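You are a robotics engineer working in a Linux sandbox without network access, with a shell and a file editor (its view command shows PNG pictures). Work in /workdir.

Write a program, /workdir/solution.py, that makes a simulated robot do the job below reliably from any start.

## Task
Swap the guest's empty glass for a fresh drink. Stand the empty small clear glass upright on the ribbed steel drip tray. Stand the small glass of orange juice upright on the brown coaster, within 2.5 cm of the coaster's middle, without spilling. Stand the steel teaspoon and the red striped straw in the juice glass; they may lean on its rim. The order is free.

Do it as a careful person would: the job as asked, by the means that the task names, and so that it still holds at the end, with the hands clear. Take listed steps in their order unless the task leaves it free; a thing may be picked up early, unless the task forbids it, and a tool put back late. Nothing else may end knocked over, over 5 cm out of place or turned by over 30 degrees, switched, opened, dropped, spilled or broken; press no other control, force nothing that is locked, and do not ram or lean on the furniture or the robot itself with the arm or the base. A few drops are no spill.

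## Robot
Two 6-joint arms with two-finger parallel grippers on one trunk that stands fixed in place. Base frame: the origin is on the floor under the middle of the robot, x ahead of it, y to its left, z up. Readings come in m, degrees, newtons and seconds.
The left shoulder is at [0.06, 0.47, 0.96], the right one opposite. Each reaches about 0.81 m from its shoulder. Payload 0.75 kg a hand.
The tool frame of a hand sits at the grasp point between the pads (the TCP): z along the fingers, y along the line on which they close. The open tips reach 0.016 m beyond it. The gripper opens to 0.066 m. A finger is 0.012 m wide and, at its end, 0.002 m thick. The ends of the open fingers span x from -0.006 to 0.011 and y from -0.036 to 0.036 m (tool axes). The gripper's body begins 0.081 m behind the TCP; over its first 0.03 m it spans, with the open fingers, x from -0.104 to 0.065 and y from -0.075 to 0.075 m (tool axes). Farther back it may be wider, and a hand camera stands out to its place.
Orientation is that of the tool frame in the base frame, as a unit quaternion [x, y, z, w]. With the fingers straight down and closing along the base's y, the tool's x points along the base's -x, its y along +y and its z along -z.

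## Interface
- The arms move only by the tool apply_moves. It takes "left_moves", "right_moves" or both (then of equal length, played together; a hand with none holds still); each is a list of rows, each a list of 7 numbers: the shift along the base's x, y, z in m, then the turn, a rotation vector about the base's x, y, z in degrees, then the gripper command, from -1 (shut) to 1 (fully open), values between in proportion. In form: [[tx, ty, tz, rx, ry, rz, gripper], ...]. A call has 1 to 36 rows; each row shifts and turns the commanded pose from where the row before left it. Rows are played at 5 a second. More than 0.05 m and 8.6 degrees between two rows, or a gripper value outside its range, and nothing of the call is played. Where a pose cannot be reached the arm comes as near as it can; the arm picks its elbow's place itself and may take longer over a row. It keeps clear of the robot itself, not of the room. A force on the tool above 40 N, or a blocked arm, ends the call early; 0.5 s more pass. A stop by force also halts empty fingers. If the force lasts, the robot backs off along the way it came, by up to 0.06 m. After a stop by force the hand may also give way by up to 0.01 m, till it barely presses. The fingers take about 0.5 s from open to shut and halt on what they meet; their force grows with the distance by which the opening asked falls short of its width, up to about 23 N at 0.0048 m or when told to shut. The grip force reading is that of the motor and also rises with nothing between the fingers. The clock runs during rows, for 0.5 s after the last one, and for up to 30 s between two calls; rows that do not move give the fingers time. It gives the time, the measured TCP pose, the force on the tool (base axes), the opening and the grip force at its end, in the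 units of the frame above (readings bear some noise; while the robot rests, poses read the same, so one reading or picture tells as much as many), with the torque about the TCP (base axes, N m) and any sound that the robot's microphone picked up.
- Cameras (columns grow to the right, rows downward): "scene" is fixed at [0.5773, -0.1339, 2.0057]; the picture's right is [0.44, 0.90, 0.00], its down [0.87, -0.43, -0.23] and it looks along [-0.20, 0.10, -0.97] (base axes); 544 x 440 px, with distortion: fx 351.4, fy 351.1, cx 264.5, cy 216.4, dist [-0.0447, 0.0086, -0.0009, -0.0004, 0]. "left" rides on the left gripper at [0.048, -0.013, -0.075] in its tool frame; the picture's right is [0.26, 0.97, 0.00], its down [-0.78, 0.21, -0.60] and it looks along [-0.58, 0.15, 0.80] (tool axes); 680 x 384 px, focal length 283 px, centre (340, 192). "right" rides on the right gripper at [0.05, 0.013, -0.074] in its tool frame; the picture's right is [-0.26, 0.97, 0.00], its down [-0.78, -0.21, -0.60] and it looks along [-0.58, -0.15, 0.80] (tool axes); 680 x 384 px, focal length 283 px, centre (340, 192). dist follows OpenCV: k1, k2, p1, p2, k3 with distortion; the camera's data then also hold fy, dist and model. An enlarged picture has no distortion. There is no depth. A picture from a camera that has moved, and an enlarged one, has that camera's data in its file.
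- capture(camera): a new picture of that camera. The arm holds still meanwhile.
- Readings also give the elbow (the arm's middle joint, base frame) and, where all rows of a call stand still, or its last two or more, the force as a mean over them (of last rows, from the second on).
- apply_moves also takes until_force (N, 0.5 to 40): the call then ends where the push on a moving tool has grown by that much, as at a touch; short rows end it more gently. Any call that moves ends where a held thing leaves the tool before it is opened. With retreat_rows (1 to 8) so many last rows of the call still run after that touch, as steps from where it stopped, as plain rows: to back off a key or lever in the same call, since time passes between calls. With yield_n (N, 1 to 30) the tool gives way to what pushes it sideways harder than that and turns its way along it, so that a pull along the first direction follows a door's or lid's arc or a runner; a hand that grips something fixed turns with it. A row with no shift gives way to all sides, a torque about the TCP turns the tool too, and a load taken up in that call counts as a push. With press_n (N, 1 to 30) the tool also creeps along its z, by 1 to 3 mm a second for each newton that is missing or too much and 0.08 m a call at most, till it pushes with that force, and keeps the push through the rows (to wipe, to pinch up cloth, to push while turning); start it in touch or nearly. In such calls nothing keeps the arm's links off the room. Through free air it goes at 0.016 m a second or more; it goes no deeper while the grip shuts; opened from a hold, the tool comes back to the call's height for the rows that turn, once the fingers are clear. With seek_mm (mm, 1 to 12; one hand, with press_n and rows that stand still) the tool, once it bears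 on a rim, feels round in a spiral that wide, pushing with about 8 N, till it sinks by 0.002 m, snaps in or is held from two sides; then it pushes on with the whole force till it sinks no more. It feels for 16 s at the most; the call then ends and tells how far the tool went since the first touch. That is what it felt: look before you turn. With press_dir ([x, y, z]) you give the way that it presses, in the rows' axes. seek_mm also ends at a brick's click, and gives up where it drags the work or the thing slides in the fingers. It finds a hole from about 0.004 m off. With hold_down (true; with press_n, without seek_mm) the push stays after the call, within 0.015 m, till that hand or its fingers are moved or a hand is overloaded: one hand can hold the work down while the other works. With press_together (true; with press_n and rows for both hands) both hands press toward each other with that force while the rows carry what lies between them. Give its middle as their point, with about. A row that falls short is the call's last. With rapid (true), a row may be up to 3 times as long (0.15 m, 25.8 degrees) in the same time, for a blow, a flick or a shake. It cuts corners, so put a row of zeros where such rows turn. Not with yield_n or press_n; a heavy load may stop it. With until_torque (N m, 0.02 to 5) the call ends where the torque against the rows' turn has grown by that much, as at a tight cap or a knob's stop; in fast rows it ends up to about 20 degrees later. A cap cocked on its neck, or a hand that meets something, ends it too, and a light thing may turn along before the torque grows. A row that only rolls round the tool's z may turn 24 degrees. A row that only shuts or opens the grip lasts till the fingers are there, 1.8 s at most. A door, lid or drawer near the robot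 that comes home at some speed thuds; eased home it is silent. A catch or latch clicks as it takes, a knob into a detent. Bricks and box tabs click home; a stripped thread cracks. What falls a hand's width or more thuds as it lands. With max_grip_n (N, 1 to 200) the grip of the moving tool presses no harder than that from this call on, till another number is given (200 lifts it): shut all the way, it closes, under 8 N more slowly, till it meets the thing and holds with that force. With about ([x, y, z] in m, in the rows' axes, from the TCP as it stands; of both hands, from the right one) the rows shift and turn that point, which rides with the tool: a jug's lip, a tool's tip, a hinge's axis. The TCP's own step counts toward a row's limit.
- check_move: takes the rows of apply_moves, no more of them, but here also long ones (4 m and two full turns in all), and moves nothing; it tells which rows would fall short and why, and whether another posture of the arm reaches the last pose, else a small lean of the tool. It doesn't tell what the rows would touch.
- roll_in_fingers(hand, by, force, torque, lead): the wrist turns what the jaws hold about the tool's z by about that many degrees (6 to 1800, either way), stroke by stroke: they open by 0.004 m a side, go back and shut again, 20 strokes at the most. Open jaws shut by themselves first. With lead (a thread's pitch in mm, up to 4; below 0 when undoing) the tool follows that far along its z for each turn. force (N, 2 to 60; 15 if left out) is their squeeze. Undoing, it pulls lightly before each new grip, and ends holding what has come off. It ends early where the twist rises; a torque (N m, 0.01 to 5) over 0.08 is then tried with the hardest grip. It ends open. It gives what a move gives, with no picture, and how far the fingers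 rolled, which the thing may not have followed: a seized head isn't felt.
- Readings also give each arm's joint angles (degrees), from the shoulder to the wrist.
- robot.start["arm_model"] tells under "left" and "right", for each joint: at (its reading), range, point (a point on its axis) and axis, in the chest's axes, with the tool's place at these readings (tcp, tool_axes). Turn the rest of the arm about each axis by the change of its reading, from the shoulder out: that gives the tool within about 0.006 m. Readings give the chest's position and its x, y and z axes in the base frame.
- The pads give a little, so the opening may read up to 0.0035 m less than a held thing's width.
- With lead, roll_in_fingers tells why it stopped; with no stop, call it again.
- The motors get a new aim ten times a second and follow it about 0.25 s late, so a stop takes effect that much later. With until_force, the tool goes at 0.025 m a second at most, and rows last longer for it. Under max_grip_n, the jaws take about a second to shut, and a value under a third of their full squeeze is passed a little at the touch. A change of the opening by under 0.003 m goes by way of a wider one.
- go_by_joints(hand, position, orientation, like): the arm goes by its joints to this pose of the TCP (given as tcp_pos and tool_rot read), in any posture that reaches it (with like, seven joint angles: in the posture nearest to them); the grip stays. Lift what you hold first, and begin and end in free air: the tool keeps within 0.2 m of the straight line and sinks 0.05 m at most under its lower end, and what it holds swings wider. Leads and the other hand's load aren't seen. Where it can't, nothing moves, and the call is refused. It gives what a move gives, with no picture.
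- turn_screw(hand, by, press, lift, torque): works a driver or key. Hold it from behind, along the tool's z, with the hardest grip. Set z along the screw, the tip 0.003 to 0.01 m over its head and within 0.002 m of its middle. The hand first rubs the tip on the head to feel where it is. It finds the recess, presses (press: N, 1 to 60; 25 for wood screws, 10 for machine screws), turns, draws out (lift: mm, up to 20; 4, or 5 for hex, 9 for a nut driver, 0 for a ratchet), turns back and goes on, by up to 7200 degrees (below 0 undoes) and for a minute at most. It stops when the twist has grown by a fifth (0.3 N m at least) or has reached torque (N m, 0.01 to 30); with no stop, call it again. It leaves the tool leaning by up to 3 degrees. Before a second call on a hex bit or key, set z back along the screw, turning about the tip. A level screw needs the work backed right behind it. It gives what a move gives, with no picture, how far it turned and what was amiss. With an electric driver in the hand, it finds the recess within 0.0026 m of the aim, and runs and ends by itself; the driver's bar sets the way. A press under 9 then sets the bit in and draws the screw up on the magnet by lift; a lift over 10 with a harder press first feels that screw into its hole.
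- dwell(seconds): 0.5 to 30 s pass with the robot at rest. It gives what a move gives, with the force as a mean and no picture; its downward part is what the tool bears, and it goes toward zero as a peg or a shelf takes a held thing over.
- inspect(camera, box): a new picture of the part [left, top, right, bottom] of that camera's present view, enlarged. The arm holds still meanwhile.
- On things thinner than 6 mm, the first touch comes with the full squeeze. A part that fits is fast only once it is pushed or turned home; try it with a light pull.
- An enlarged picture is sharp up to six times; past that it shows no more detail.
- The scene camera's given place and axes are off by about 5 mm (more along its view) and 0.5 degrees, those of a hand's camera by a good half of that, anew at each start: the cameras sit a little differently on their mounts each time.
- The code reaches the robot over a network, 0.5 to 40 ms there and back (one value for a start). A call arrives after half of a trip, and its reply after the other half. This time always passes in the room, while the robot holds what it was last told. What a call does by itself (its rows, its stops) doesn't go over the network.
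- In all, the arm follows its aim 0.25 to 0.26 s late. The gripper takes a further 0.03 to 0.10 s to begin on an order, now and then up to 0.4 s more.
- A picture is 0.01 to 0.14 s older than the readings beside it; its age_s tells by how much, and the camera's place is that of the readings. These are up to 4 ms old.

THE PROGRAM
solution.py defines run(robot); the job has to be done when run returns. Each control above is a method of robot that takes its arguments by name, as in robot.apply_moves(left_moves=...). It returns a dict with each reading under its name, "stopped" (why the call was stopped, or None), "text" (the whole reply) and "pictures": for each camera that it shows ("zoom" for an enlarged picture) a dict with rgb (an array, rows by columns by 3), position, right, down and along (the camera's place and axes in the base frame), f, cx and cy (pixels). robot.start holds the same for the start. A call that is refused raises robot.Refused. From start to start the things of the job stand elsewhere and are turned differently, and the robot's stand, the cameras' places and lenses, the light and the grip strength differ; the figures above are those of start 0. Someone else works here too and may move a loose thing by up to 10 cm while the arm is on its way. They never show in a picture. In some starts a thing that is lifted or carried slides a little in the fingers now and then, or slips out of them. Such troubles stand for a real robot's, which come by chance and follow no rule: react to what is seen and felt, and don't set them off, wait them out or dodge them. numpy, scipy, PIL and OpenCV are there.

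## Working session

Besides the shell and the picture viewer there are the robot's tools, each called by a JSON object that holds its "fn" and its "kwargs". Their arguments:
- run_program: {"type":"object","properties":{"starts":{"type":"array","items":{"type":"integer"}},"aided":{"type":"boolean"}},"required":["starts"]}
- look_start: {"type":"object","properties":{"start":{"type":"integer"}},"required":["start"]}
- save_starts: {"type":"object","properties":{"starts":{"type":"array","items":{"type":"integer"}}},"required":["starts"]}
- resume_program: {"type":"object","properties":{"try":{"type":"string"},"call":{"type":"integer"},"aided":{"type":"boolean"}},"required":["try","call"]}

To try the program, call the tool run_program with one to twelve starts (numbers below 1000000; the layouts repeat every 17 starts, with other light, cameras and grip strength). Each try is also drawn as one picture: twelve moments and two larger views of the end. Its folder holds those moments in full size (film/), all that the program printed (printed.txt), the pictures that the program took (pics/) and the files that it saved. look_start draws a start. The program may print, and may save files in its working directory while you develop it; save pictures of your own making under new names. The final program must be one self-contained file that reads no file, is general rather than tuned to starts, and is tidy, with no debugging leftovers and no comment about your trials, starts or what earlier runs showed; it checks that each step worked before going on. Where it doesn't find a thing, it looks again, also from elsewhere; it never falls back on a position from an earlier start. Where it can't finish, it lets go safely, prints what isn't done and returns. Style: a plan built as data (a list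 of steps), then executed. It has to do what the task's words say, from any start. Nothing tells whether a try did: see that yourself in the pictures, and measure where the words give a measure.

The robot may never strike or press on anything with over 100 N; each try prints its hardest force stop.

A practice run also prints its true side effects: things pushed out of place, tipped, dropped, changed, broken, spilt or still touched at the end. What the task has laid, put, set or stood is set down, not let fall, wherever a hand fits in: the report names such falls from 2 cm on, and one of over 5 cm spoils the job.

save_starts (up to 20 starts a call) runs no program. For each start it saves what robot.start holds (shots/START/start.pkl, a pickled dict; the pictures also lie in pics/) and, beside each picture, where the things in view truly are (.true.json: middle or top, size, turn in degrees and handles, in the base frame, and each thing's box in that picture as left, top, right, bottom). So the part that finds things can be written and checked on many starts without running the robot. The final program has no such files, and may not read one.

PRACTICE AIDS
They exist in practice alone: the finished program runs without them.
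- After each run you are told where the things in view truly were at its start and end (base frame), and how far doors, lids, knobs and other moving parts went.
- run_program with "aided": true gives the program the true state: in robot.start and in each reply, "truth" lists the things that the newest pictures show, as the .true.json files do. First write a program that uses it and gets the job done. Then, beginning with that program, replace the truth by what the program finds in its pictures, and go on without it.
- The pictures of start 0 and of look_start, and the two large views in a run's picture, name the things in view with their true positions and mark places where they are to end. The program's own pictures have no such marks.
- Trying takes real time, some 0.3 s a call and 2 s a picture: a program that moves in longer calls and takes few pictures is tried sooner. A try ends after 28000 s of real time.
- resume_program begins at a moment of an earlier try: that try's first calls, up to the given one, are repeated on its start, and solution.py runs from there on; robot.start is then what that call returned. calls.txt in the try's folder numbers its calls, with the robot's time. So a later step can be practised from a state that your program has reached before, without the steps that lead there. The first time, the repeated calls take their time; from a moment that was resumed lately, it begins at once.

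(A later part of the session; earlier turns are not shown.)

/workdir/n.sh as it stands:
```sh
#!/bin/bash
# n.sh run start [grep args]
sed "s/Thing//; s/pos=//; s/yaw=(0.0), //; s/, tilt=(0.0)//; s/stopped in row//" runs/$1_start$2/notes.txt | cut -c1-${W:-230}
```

```bash
cd /workdir; W=250 ./n.sh 010 61 | grep -v "look ('tray\|look ('coaster" | cut -c1-200 | head -90
```

```text
[17 7s c10] look ('juice', ([ 0.475, -0.081,  0.9  ]), score=1.878) | true [0.469, -0.084, 0.943] yaw 70.0 tilt 0 z [0.9, 0.985]
[23 7s c11] look None | true [0.585, 0.14, 0.949] yaw -90.0 tilt 0 z [0.906, 0.991]
[24 7s c16] look ('straw', ([ 0.597, -0.282,  0.9  ]), yaw=(0.925), score=1.433) | true [0.592, -0.286, 0.903] yaw -128.0 tilt 0 z [0.9, 0.906]
[25 7s c33] look ('spoon', ([ 0.644, -0.141,  0.9  ]), yaw=(-2.722), score=1.859) | true [0.64, -0.144, 0.907] yaw -157.0 tilt 0 z [0.9, 0.914]
[39 62s c34] sweep ('empty', ([0.516, 0.196, 0.9       ]), score=0.992) | true [0.585, 0.14, 0.949] yaw -90.0 tilt 0 z [0.906, 0.991]
[39 62s c35] glass empty left side 1 tilt 20 cost 0.4
[41 68s c36] hand ('empty', ([0.535, 0.181 , 0.889]), score=0.362) tcp [0.504, 0.203, 1.021] miss [-2, 0, -9] w 65.8 | true [0.585, 0.14, 0.949] yaw -90.0 tilt 0 z [0.906, 0.991]
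[43 70s c38] hand ('empty', ([0.529, 0.188, 0.906]), score=0.345) tcp [0.524, 0.188, 1.015] miss [-1, 0, -4] w 65.8 | true [0.585, 0.14, 0.949] yaw -90.0 tilt 0 z [0.906, 0.991]
[45 72s c39] hand ('empty', ([0.543, 0.183, 0.897]), score=0.368) tcp [0.522, 0.195, 1.033] miss [2, 0, -4] w 65.8 | true [0.585, 0.14, 0.949] yaw -90.0 tilt 0 z [0.906, 0.991]
[48 78s c39] before shut tcp [0.563, 0.213, 0.974] miss [-1, 0, 0] w 46.0 | true [0.585, 0.14, 0.949] yaw -90.0 tilt 0 z [0.906, 0.991]
[49 79s c39] shut tcp [0.563, 0.213, 0.972] miss [-2, 0, -2] w 0.0 | true [0.585, 0.14, 0.949] yaw -90.0 tilt 0 z [0.906, 0.991]
[49 79s c39] TROUBLE the fingers missed the empty | true [0.585, 0.14, 0.949] yaw -90.0 tilt 0 z [0.906, 0.991]
[54 84s c39] look ('juice', ([ 0.475, -0.081,  0.9  ]), score=1.880) | true [0.469, -0.084, 0.943] yaw 70.0 tilt 0 z [0.9, 0.985]
[73 84s c41] look None | true [0.585, 0.14, 0.949] yaw -90.0 tilt 0 z [0.906, 0.991]
[74 84s c41] look ('straw', ([ 0.596, -0.281,  0.9  ]), yaw=(0.925), score=1.438) | true [0.592, -0.286, 0.903] yaw -128.0 tilt 0 z [0.9, 0.906]
[75 84s c42] look ('spoon', ([ 0.644, -0.141,  0.9  ]), yaw=(-2.722), score=1.821) | true [0.64, -0.144, 0.907] yaw -157.0 tilt 0 z [0.9, 0.914]
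[89 111s c43] sweep ('empty', ([ 0.637, -0.111,  0.9       ]), score=0.874) | true [0.585, 0.14, 0.949] yaw -90.0 tilt 0 z [0.906, 0.991]
[89 111s c43] TROUBLE the hand cameras do not show the empty | true [0.585, 0.14, 0.949] yaw -90.0 tilt 0 z [0.906, 0.991]
[92 111s c43] look ('juice', ([ 0.475, -0.081,  0.9  ]), score=1.877) | true [0.469, -0.084, 0.943] yaw 70.0 tilt 0 z [0.9, 0.985]
[111 111s c45] look None | true [0.585, 0.14, 0.949] yaw -90.0 tilt 0 z [0.906, 0.991]
[112 111s c45] look ('straw', ([ 0.597, -0.282,  0.9  ]), yaw=(0.925), score=1.437) | true [0.592, -0.286, 0.903] yaw -128.0 tilt 0 z [0.9, 0.906]
[113 111s c46] look ('spoon', ([ 0.644, -0.141,  0.9  ]), yaw=(-2.722), score=1.822) | true [0.64, -0.144, 0.907] yaw -157.0 tilt 0 z [0.9, 0.914]
[113 111s c46] TROUBLE the empty is nowhere to be seen | true [0.585, 0.14, 0.949] yaw -90.0 tilt 0 z [0.906, 0.991]
[113 111s c47] glass juice right side 1 tilt 36 cost 4.8
[115 120s c49] hand ('juice', ([ 0.470, -0.083,  0.902]), score=0.760) tcp [0.466, -0.089, 1.022] miss [-1, 0, -8] w 66.1 | true [0.469, -0.084, 0.943] yaw 70.0 tilt 0 z [0.9, 0.985]
[117 126s c49] before shut tcp [0.449, -0.055, 0.98] miss [0, -2, 1] w 45.9 | true [0.469, -0.084, 0.943] yaw 70.0 tilt 0 z [0.9, 0.985]
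[118 128s c49] shut tcp [0.451, -0.054, 0.981] miss [2, -1, 1] w 5.2 | true [0.475, -0.082, 0.943] yaw 78.0 tilt 1 z [0.9, 0.987]
[119 129s c49] lifted tcp [0.448, -0.048, 1.001] miss [-1, 0, -7] w 5.2 | true [0.471, -0.075, 0.962] yaw 79.0 tilt 1 z [0.919, 1.006]
[120 132s c49] carried tcp [0.444, 0.016, 1.006] miss [0, 0, -1] w 5.1 | true [0.476, 0.002, 0.968] yaw 103.0 tilt 2 z [0.924, 1.012]
[127 137s c49] down nominal z 0.980 tcp [0.444, 0.018, 0.98] miss [0, 0, 0] w 5.3 | true [0.477, 0.004, 0.944] yaw 103.0 tilt 2 z [0.899, 0.988]
[128 138s c49] open tcp [0.444, 0.018, 0.981] miss [0, 0, 1] w 40.1 | true [0.478, 0.005, 0.943] yaw 103.0 tilt 0 z [0.9, 0.985]
[133 145s c50] look ('juice', ([0.483, 0.006, 0.9  ]), score=2.133) | true [0.478, 0.005, 0.943] yaw 103.0 tilt 0 z [0.9, 0.985]
[152 145s c52] look None | true [0.585, 0.14, 0.949] yaw -90.0 tilt 0 z [0.906, 0.991]
[153 145s c52] look ('straw', ([ 0.596, -0.281,  0.9  ]), yaw=(0.925), score=1.429) | true [0.592, -0.286, 0.903] yaw -128.0 tilt 0 z [0.9, 0.906]
[154 145s c52] look ('spoon', ([ 0.644, -0.141,  0.9  ]), yaw=(-2.722), score=1.821) | true [0.64, -0.144, 0.907] yaw -157.0 tilt 0 z [0.9, 0.914]
[154 145s c52] TROUBLE the empty is nowhere to be seen | true [0.585, 0.14, 0.949] yaw -90.0 tilt 0 z [0.906, 0.991]
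[154 145s c53] glass juice left side -1 tilt 36 cost 2.4
[156 154s c55] hand ('juice', ([0.474, 0.003, 0.900]), score=0.689) tcp [0.451, 0.041, 1.02] miss [0, -3, -10] w 66.0 | true [0.478, 0.005, 0.943] yaw 103.0 tilt 0 z [0.9, 0.985]
[158 157s c56] hand ('juice', ([0.472, 0.004, 0.900]), score=0.706) tcp [0.446, 0.039, 1.021] miss [0, 0, -10] w 66.0 | true [0.478, 0.005, 0.943] yaw 103.0 tilt 0 z [0.9, 0.985]
[161 163s c56] before shut tcp [0.441, -0.013, 0.979] miss [0, 0, 1] w 46.0 | true [0.478, 0.005, 0.943] yaw 103.0 tilt 0 z [0.9, 0.985]
[162 164s c56] shut tcp [0.441, -0.014, 0.98] miss [0, 0, 1] w 5.1 | true [0.48, 0.009, 0.944] yaw 111.0 tilt 3 z [0.899, 0.989]
[163 166s c57] lifted tcp [0.445, -0.01, 1.0] miss [0, 0, -8] w 4.9 | true [0.481, 0.012, 0.961] yaw 113.0 tilt 6 z [0.913, 1.009]
[164 170s c57] carried tcp [0.562, 0.104, 1.009] miss [-1, -3, 1] w 4.9 | true [0.582, 0.143, 0.966] yaw 148.0 tilt 5 z [0.919, 1.012]
[171 176s c57] down nominal z 0.984 tcp [0.563, 0.106, 0.993] miss [0, 0, 1] w 4.9 | true [0.585, 0.147, 0.95] yaw 148.0 tilt 4 z [0.904, 0.996]
[172 177s c57] open tcp [0.563, 0.106, 0.994] miss [0, 0, 2] w 39.8 | true [0.585, 0.144, 0.949] yaw 148.0 tilt 0 z [0.906, 0.991]
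[177 183s c57] look ('juice', ([0.588, 0.146, 0.906]), score=2.309) | true [0.585, 0.144, 0.949] yaw 148.0 tilt 0 z [0.906, 0.991]
[193 183s c59] look ('empty', ([0.63 , 0.206, 0.9  ]), score=1.297) | true [0.624, 0.198, 0.947] yaw -87.0 tilt 13 z [0.894, 1.0]
[194 183s c59] look ('straw', ([ 0.598, -0.282,  0.9  ]), yaw=(0.925), score=1.435) | true [0.592, -0.286, 0.903] yaw -128.0 tilt 0 z [0.9, 0.906]
[195 183s c59] look ('spoon', ([ 0.644, -0.141,  0.9  ]), yaw=(-2.722), score=1.822) | true [0.64, -0.144, 0.907] yaw -157.0 tilt 0 z [0.9, 0.914]
[195 183s c60] glass empty left side 1 tilt 36 cost 2.7
[197 191s c61] hand ('empty', ([0.626 , 0.210, 0.908]), score=0.583) tcp [0.585, 0.219, 1.027] miss [-1, -2, -3] w 65.9 | true [0.624, 0.198, 0.947] yaw -87.0 tilt 13 z [0.894, 1.0]
[199 193s c62] hand ('empty', ([0.625, 0.211, 0.908]), score=0.580) tcp [0.586, 0.229, 1.032] miss [1, -1, -7] w 65.9 | true [0.624, 0.198, 0.947] yaw -87.0 tilt 13 z [0.894, 1.0]
[202 199s c63] before shut tcp [0.645, 0.243, 0.987] miss [-1, 1, 0] w 45.6 | true [0.624, 0.198, 0.947] yaw -87.0 tilt 13 z [0.894, 1.0]
[203 200s c63] shut tcp [0.645, 0.241, 0.988] miss [0, -1, 2] w 3.6 | true [0.63, 0.202, 0.949] yaw -81.0 tilt 18 z [0.891, 1.006]
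[204 202s c63] lifted tcp [0.644, 0.249, 0.998] miss [0, -1, -9] w 3.3 | true [0.632, 0.215, 0.95] yaw -80.0 tilt 9 z [0.9, 1.0]
[205 206s c63] carried tcp [0.6, 0.464, 1.014] miss [1, -1, 6] w 3.3 | true [0.604, 0.425, 0.964] yaw -60.0 tilt 8 z [0.914, 1.014]
[211 210s c63] down nominal z 0.998 tcp [0.6, 0.464, 1.005] miss [0, 1, 0] w 3.3 | true [0.605, 0.425, 0.957] yaw -59.0 tilt 9 z [0.906, 1.008]
[212 211s c63] open tcp [0.6, 0.464, 1.006] miss [0, 0, 1] w 39.8 | true [0.604, 0.422, 0.954] yaw -60.0 tilt 0 z [0.911, 0.996]
[217 216s c63] look ('juice', ([0.588, 0.145, 0.906]), score=2.294) | true [0.585, 0.144, 0.949] yaw 148.0 tilt 0 z [0.906, 0.991]
[218 216s c63] look ('empty', ([0.605, 0.421, 0.911]), score=2.112) | true [0.604, 0.422, 0.954] yaw -60.0 tilt 0 z [0.911, 0.996]
[219 216s c64] look ('straw', ([ 0.596, -0.281,  0.9  ]), yaw=(0.925), score=1.434) | true [0.592, -0.286, 0.903] yaw -128.0 tilt 0 z [0.9, 0.906]
[220 216s c64] look ('spoon', ([ 0.644, -0.141,  0.9  ]), yaw=(-2.722), score=1.822) | true [0.64, -0.144, 0.907] yaw -157.0 tilt 0 z [0.9, 0.914]
[220 216s c68] direct inf relayed 6.1 ('spoon', ([ 0.48 , -0.035,  0.9  ]), yaw=(-1.178), score=0.0)
[220 216s c68] rod spoon right flip True pitch -35 roll 0 from 0.077
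[222 226s c69] hand ('spoon', ([ 0.638, -0.141,  0.9       ]), yaw=(-2.687), score=0.646) tcp [0.566, -0.174, 0.948] miss [-5, 0, -5] w 65.8 | true [0.64, -0.144, 0.907] yaw -157.0 tilt 0 z [0.9, 0.91
[228 232s c69] touched nominal z 0.916 tcp [0.639, -0.142, 0.919] miss [0, 0, 0] w 30.0 | true [0.64, -0.144, 0.907] yaw -157.0 tilt 0 z [0.9, 0.914]
[229 233s c69] shut tcp [0.639, -0.142, 0.919] miss [0, 0, 0] w 5.3 | true [0.639, -0.142, 0.907] yaw -155.0 tilt 3 z [0.899, 0.915]
[230 234s c69] lifted tcp [0.64, -0.14, 0.945] miss [2, 1, -2] w 5.3 | true [0.639, -0.141, 0.933] yaw -155.0 tilt 3 z [0.925, 0.942] | mine [0.639, -0.141, 0.934] yaw -154 el -1 footz 0.935
[231 237s c69] TROUBLE the right arm stopped:  11 (right hand): the held thing left the tool; the commanded pose is now the measured one | true [0.656, -0.222, 0.912] yaw 144.0 tilt 173 z [0.897, 0.92
[236 243s c69] look ('juice', ([0.588, 0.145, 0.906]), score=2.279) | true [0.585, 0.144, 0.949] yaw 148.0 tilt 0 z [0.906, 0.991]
[237 243s c69] look ('empty', ([0.605, 0.422, 0.911]), score=2.218) | true [0.604, 0.422, 0.954] yaw -60.0 tilt 0 z [0.911, 0.996]
[238 243s c70] look ('straw', ([ 0.598, -0.284,  0.9  ]), yaw=(0.907), score=1.628) | true [0.594, -0.288, 0.903] yaw -128.0 tilt 55 z [0.899, 0.907]
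[251 243s c83] look ('spoon', ([ 0.66 , -0.219,  0.9  ]), yaw=(2.443), score=1.498) | true [0.656, -0.222, 0.912] yaw 144.0 tilt 173 z [0.897, 0.927]
[251 243s c87] direct inf relayed 17.7 ('spoon', ([ 0.48 , -0.035,  0.9  ]), yaw=(-1.570), score=0.0)
[251 243s c87] rod spoon right flip True pitch -35 roll -14 from 0.095
[253 267s c88] hand ('spoon', ([ 0.651, -0.214,  0.9       ]), yaw=(2.530), score=0.581) tcp [0.598, -0.169, 0.944] miss [-2, 1, -9] w 65.9 | true [0.656, -0.222, 0.912] yaw 144.0 tilt 173 z [0.897, 0
[258 272s c88] touched nominal z 0.917 tcp [0.664, -0.226, 0.924] miss [0, 0, 0] w 30.2 | true [0.656, -0.222, 0.912] yaw 144.0 tilt 173 z [0.897, 0.927]
[259 273s c88] shut tcp [0.664, -0.226, 0.924] miss [0, 0, 0] w 5.2 | true [0.658, -0.219, 0.913] yaw 139.0 tilt 175 z [0.9, 0.926]
[260 274s c88] lifted tcp [0.664, -0.226, 0.944] miss [0, 1, -3] w 5.2 | true [0.658, -0.219, 0.934] yaw 139.0 tilt 175 z [0.921, 0.946] | mine [0.652, -0.214, 0.933] yaw 145 el -0 footz 0.934
[268 287s c88] laid tcp [0.472, -0.009, 0.919] miss [-1, 2, 3] w 29.6 | true [0.47, -0.019, 0.908] yaw -95.0 tilt 176 z [0.897, 0.919]
[273 294s c88] look ('juice', ([0.588, 0.145, 0.906]), score=2.278) | true [0.585, 0.144, 0.949] yaw 148.0 tilt 0 z [0.906, 0.991]
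[274 294s c88] look ('empty', ([0.605, 0.421, 0.911]), score=2.212) | true [0.604, 0.422, 0.954] yaw -60.0 tilt 0 z [0.911, 0.996]
[275 294s c88] look ('straw', ([ 0.6  , -0.284,  0.9  ]), yaw=(0.907), score=1.641) | true [0.595, -0.288, 0.903] yaw -128.0 tilt 67 z [0.899, 0.907]
[276 294s c89] look ('spoon', ([ 0.475, -0.014,  0.9  ]), yaw=(-1.675), score=1.339) | true [0.47, -0.019, 0.908] yaw -95.0 tilt 176 z [0.897, 0.919]
[276 294s c93] direct 3.4 relayed 4.2 ('spoon', ([0.48 , 0.035, 0.9  ]), yaw=(-1.178), score=0.0)
[277 294s c93] rod spoon left flip False pitch 20 roll 7 from 0.096
[279 306s c94] hand ('spoon', ([0.471, 0.018, 0.9       ]), yaw=(-1.867), score=0.384) tcp [0.471, 0.058, 0.95] miss [-1, 2, -8] w 66.2 | true [0.47, -0.019, 0.908] yaw -95.0 tilt 176 z [0.897, 0.919]
[281 308s c94] hand ('spoon', ([0.475, 0.015, 0.9       ]), yaw=(-1.692), score=0.439) tcp [0.487, 0.082, 0.955] miss [1, 1, -3] w 66.2 | true [0.47, -0.019, 0.908] yaw -95.0 tilt 176 z [0.897, 0.919]
[288 314s c94] touched nominal z 0.917 tcp [0.477, 0.046, 0.914] miss [0, 0, 0] w 30.1 | true [0.47, -0.019, 0.908] yaw -95.0 tilt 176 z [0.897, 0.919]
[289 315s c94] shut tcp [0.478, 0.046, 0.915] miss [0, 0, 1] w 6.8 | true [0.472, -0.019, 0.908] yaw -98.0 tilt 177 z [0.897, 0.919]
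```

```bash
cd /workdir && wc -l src/*.py && cat src/a_base.py
```

```text
  347 src/a_base.py
  329 src/b_vision.py
  229 src/c_plan.py
  386 src/d_job.py
 1291 total
"""Swap a guest's empty glass for a glass of juice with a teaspoon and a straw in it.

The scene camera finds the things; the hand camera lines the fingers up with them.
The glasses are wider than the gripper opens, so they are pinched by the rim and
carried just above the counter. Spoon and straw are picked up near their upper end
and set into the glass already leaning. Every step is checked and, if need be, redone.
"""
from collections import Counter
from contextlib import suppress
from dataclasses import dataclass, replace
from itertools import product

import cv2
import numpy as np
from scipy.spatial.transform import Rotation

rad = np.radians
UP = np.array([0.0, 0.0, 1.0])

# The counter and the things on it (m).
COUNTER = 0.900
GLASS_HEIGHT, GLASS_FLOOR = 0.085, 0.008
RIM_RADIUS, FOOT_RADIUS, WALL_SLOPE = 0.038, 0.028, rad(7)
JUICE_LEVEL, JUICE_RADIUS = 0.045, 0.031
COASTER_RADIUS, COASTER_HEIGHT = 0.050, 0.006
TRAY_SIZE, TRAY_HEIGHT = np.array([0.160, 0.190]), 0.011
LENGTH = {"spoon": 0.140, "straw": 0.197}
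AXIS_HEIGHT = {"spoon": 0.006, "straw": 0.003}
HEIGHT = {"tray": TRAY_HEIGHT, "coaster": COASTER_HEIGHT}

# The arms: shoulder to elbow, elbow to wrist, wrist to TCP (m).
UPPER_ARM, FOREARM, HAND = np.array([0.0595, 0.0, 0.3]), 0.3, 0.2
WRIST_REACH = 0.590
JOINT_LOW = rad([-110, -60, 0, -120, 20, -168])
JOINT_HIGH = rad([110, 66, 150, 120, 120, 168])
JOINT_LAG = rad([0.15, 0.92, 0.45, 0.10, 0.20, 0.05])
FULL_OPENING, FINGERTIP, THINNEST_HOLD = 0.066, 0.016, 0.0006
HAND_CAMERA = np.array([0.05, 0.0, -0.074])


class Trouble(Exception):
    """An attempt at a step has failed."""


class Blocked(Trouble):
    """A step cannot be begun as things stand."""


# ---------------------------------------------------------------- geometry

def turn(vector):
    return Rotation.from_rotvec(vector).as_matrix()


def turn_vector(matrix):
    return Rotation.from_matrix(matrix).as_rotvec()


def about_y(angle):
    c, s = np.cos(angle), np.sin(angle)
    return np.array([[c, 0.0, s], [0.0, 1.0, 0.0], [-s, 0.0, c]])


def about_z(angle):
    c, s = np.cos(angle), np.sin(angle)
    return np.array([[c, -s, 0.0], [s, c, 0.0], [0.0, 0.0, 1.0]])


def heading(angle):
    return np.array([np.cos(angle), np.sin(angle), 0.0])


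def angle_of(vector):
    return float(np.arctan2(vector[1], vector[0]))


def wrap(angle):
    return (angle + np.pi) % (2 * np.pi) - np.pi


def apart(a, b):
    """The level distance between two points."""
    return float(np.hypot(a[0] - b[0], a[1] - b[1]))


def at_height(point, z):
    return np.array([point[0], point[1], z])


def circle(centre, radius, count):
    angles = np.arange(count) * 2 * np.pi / count
    return centre + radius * np.c_[np.cos(angles), np.sin(angles), np.zeros(count)]


def eased(count):
    """Fractions of a way that start and end slowly."""
    t = np.arange(1, count + 1) / count
    return 0.5 * t + 0.25 * (1 - np.cos(np.pi * t))


@dataclass
class Pose:
    pos: np.ndarray
    rot: np.ndarray

    def shifted(self, shift):
        return Pose(self.pos + shift, self.rot)

    def backed(self, distance):
        return self.shifted(-distance * self.rot[:, 2])

    def turned(self, rotation, pivot):
        return Pose(pivot + rotation @ (self.pos - pivot), rotation @ self.rot)

    def to_base(self, points):
        return points @ self.rot.T + self.pos

    def to_tool(self, points):
        return (points - self.pos) @ self.rot

    def towards(self, other, t):
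        step = turn(t * turn_vector(other.rot @ self.rot.T))
        return Pose(self.pos + t * (other.pos - self.pos), step @ self.rot)


@dataclass
class Thing:
    """pos is the middle of its underside, and yaw points to a lying rod's foot (the spoon's bowl).

    A rod that stands in the glass has the glass's pos, and leans towards its yaw.
    """
    name: str
    pos: np.ndarray
    yaw: float = 0.0
    standing: bool = False
    score: float = 0.0

    @property
    def pose(self):
        return Pose(self.pos, about_z(self.yaw))

    def points(self):
        """Points on its outside, for keeping clear of it."""
        if self.standing:
            points = leaning_axis(0.0, LENGTH[self.name], 20)
        elif self.name == "straw":
            points = np.outer(np.linspace(-0.5, 0.5, 25), [LENGTH["straw"], 0, 0]) + 0.006 * UP
        elif self.name == "spoon":
            handle = np.outer(np.linspace(-0.5, 0.5, 18), [LENGTH["spoon"], 0, 0])
            points = np.vstack([handle, circle(np.array([0.047, 0, 0]), 0.015, 10)]) + 0.012 * UP
        elif self.name == "coaster":
            points = np.vstack([circle(COASTER_HEIGHT * UP, COASTER_RADIUS * k, 24) for k in (0.5, 1)])
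        elif self.name == "tray":
            points = np.array(list(product(*np.linspace(-TRAY_SIZE / 2, TRAY_SIZE / 2, 11).T, [TRAY_HEIGHT])))
        else:
            points = np.vstack([circle(k * GLASS_HEIGHT * UP, FOOT_RADIUS + k * (RIM_RADIUS - FOOT_RADIUS), 20)
                                for k in np.linspace(0, 1, 6)])
        return self.pose.to_base(points)

    def inset(self, point):
        """How far within the edge of this tray or coaster the point lies."""
        if self.name == "tray":
            return float((TRAY_SIZE / 2 - abs(self.pose.to_tool(point)[:2])).min())
        return COASTER_RADIUS - apart(self.pos, point)


def leaning_axis(first, last, count, foot=-0.022):
    """Points of a rod that rests in a glass and leans on its rim, by their distance from the rod's foot."""
    lean = np.arctan2(RIM_RADIUS - 0.005 - foot, GLASS_HEIGHT - GLASS_FLOOR)
    return np.array([foot, 0, GLASS_FLOOR]) + np.outer(np.linspace(first, last, count), about_y(lean) @ UP)


def hand_boxes(opening):
    """The hand as boxes in the tool frame: their low corners and their high corners."""
    boxes = [((-0.104, -0.035, -0.150), (0.0, 0.035, -0.081)),
             ((-0.035, -0.078, -0.125), (0.035, 0.078, -0.075)),
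             ((0.0, -0.030, -0.125), (0.070, 0.030, -0.070)),
             ((-0.040, -0.040, -0.240), (0.040, 0.040, -0.125))]
    stations = [0.0, 0.008, 0.018, 0.030, 0.045, 0.092]
    for near, far in zip(stations, stations[1:]):
        wide, outer = min(0.006 + 0.33 * far, 0.032), opening / 2 + 0.002 + 0.42 * far
        for low, high in ((opening / 2, outer), (-outer, -opening / 2)):
            boxes.append(((-wide, low, FINGERTIP - far), (wide, high, FINGERTIP - near)))
    return np.array(boxes).transpose(1, 0, 2)


def clearance(pose, boxes, points):
    """The least distance from the hand at this pose to any of the points."""
    local = pose.to_tool(points)
    local = local[np.linalg.norm(local + 0.1 * UP, axis=1) < 0.25][:, None]
    if not len(local):
        return 0.1
    outside = np.maximum(np.maximum(boxes[0] - local, local - boxes[1]), 0)
    return min(0.1, float(np.sqrt((outside ** 2).sum(axis=2).min())))


def lowest(pose, boxes):
    """The height of the boxes' lowest corner."""
    return float(pose.pos[2] + np.minimum(boxes[0] * pose.rot[2], boxes[1] * pose.rot[2]).sum(axis=1).min())


def gap(a, b):
    return float(np.sqrt(((a[:, None] - b) ** 2).sum(axis=2).min())) if len(a) and len(b) else 1.0


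# ---------------------------------------------------------------- the arms

class Arm:
    """One arm: its kinematics, and moves that make up for its joints' lag and sag."""

    def __init__(self, robot, side):
        self.robot, self.side = robot, side
        self.shoulder = np.array(robot.start["chest position"]) + robot.start["arm_model"][side]["point"][1]
        self.read(robot.start)
        self.command = self.pose
        self.aim = self.joints
        self.trend = np.zeros(6)
        self.trim_pos, self.trim_rot = np.zeros(3), np.zeros(3)
        self.opening = FULL_OPENING
        self.parked = False
        self.failed_grips = Counter()

    def read(self, reply):
        self.pose = Pose(np.array(reply[self.side + "_tcp_pos"]),
                         Rotation.from_quat(reply[self.side + "_tool_rot"]).as_matrix())
        self.joints = self.inverse(self.pose)
        self.width = reply[self.side + "_gripper_width"]
        self.push = reply[self.side + "_wrist_force"][2]

    def bearing(self, point):
        return angle_of(point - self.shoulder)

    def forward(self, q):
        upper = about_z(q[0]) @ about_y(q[1])
        fore = upper @ about_y(q[2])
        rot = fore @ about_z(q[3]) @ about_y(q[4]) @ about_z(q[5])
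        return Pose(self.shoulder + upper @ UPPER_ARM + FOREARM * fore[:, 2] + HAND * rot[:, 2], rot)

    def wrist(self, pose):
        return pose.pos - HAND * pose.rot[:, 2] - self.shoulder

    def inverse(self, pose):
        w, upper, offset = self.wrist(pose), np.linalg.norm(UPPER_ARM), np.arctan2(UPPER_ARM[0], UPPER_ARM[2])
        bend = np.arccos(np.clip((w @ w - upper ** 2 - FOREARM ** 2) / (2 * upper * FOREARM), -1, 1))
        lean = (np.arctan2(np.hypot(w[0], w[1]), w[2])
                - np.arctan2(FOREARM * np.sin(bend), upper + FOREARM * np.cos(bend)))
        m = (about_z(angle_of(w)) @ about_y(lean + bend)).T @ pose.rot
        return np.array([angle_of(w), lean - offset, bend + offset, np.arctan2(m[1, 2], m[0, 2]),
                         np.arccos(np.clip(m[2, 2], -1, 1)), np.arctan2(m[2, 1], -m[2, 0])])

    def strain(self, *poses):
        """How near the poses come to the arm's limits: 0 is easy, infinity out of reach."""
        worst = 0.0
        for pose in poses:
            spare = WRIST_REACH - np.linalg.norm(self.wrist(pose))
            if spare < 0:
                return np.inf
            q = self.inverse(pose)
            room = np.minimum(q - JOINT_LOW, JOINT_HIGH - q).min()
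            if room < 0:
                return np.inf
            worst = max(worst, 4 * max(0, 1 - spare / 0.04) ** 2 + max(0, 1 - room / rad(20)) ** 2 + 0.3 * q[3] ** 2)
        return worst

    def raised(self, pose, rise):
        """The pose so much higher, drawn in as far as the arm's length demands."""
        w = self.wrist(pose) + rise * UP
        out, most = np.hypot(w[0], w[1]), np.sqrt(max((WRIST_REACH - 0.015) ** 2 - w[2] ** 2, 0.01))
        return pose.shifted(rise * UP + min(0.0, most - out) * heading(angle_of(w)))

    def follow(self, path, opening=None, rest=0, free=True):
        """Go through joint positions. In free air, what is missed at the end trims later commands."""
        if opening is not None:
            self.opening = opening
        if free and len(path):
            self.aim = self.joints
        commands = [self.command]
        for q in path:
            self.trend = np.clip(self.trend + (q - self.aim) / rad(0.12), -1, 1)
            self.aim = q
            ahead = self.forward(q + JOINT_LAG * self.trend)
            ahead, last = Pose(ahead.pos + self.trim_pos, turn(self.trim_rot) @ ahead.rot), commands[-1]
            parts = int(max(np.linalg.norm(ahead.pos - last.pos) / 0.048,
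                            np.linalg.norm(turn_vector(ahead.rot @ last.rot.T)) / rad(8.4))) + 1
            commands += [last.towards(ahead, (k + 1) / parts) for k in range(parts)]
        commands += [commands[-1]] * rest
        grip = float(np.clip(2 * self.opening / FULL_OPENING - 1, -1, 1))
        rows = [[*map(float, b.pos - a.pos), *map(float, np.degrees(turn_vector(b.rot @ a.rot.T))), grip]
                for a, b in zip(commands, commands[1:])]
        self.parked = False
        for first in range(0, len(rows), 36):
            try:
                reply = self.robot.apply_moves(**{self.side + "_moves": rows[first:first + 36]})
            except self.robot.Refused as refusal:
                raise Trouble(f"the {self.side} arm refused a move: {refusal}") from refusal
            self.read(reply)
            self.command = commands[min(first + 36, len(rows))]
            if reply["stopped"]:
                self.command, self.aim, self.trend = self.pose, self.joints, np.zeros(6)
                self.trim_pos, self.trim_rot = np.zeros(3), np.zeros(3)
                raise Trouble(f"the {self.side} arm stopped: {reply['stopped']}")
        if free and len(path):
            wanted = self.forward(self.aim)
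            self.trim_pos = np.clip(self.trim_pos + 0.7 * (wanted.pos - self.pose.pos), -0.03, 0.03)
            self.trim_rot = np.clip(self.trim_rot + 0.7 * turn_vector(wanted.rot @ self.pose.rot.T), -0.08, 0.08)

    def line_path(self, start, end, speed=0.12):
        turning = np.linalg.norm(turn_vector(end.rot @ start.rot.T))
        count = int(max(np.linalg.norm(end.pos - start.pos) / (0.2 * speed), turning / rad(40 * speed))) + 1
        return [self.inverse(start.towards(end, t)) for t in eased(count)]

    def swing_path(self, start, end, speed=0.2):
        a, b = self.inverse(start), self.inverse(end)
        count = int(np.linalg.norm((b - a) * [2, 2, 1.4, 1, 1, 1]) / rad(40 * speed)) + 1
        return [a + t * (b - a) for t in eased(count)]

    def line(self, pose, speed=0.12, **options):
        self.follow(self.line_path(self.forward(self.aim), pose, speed), **options)

    def settle(self, tolerance=0.002):
        """Take up what is still missing to the pose last asked for."""
        for _ in range(3):
            if np.linalg.norm(self.forward(self.aim).pos - self.pose.pos) > tolerance:
                self.follow([self.aim], rest=1)

    def grip(self, opening):
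        self.follow([], opening=opening, rest=2)

    def holds(self):
        return self.opening == 0 and self.width > THINNEST_HOLD

    def touch_down(self, pose, above, below, push=-np.inf):
        """Sink from above the pose in small steps till the hand stalls with that push, then take the push off."""
        self.line(pose.shifted(above * UP), speed=0.06)
        self.settle()
        missed = self.pose.pos[2] - self.forward(self.aim).pos[2]
        for height in np.arange(above - 0.004, -below, -0.004):
            self.follow([self.inverse(pose.shifted(height * UP))], free=False)
            behind = self.pose.pos[2] - (pose.pos[2] + height) - missed
            if behind > (0.0045 if self.push > push else 0.014):
                break
        self.aim, self.trend = self.joints, np.zeros(6)
        self.follow([self.aim], free=False)
        for _ in range(2):
            if self.push > 5:
                self.trim_pos = self.trim_pos + 0.003 * UP
                self.follow([self.aim], free=False)
```

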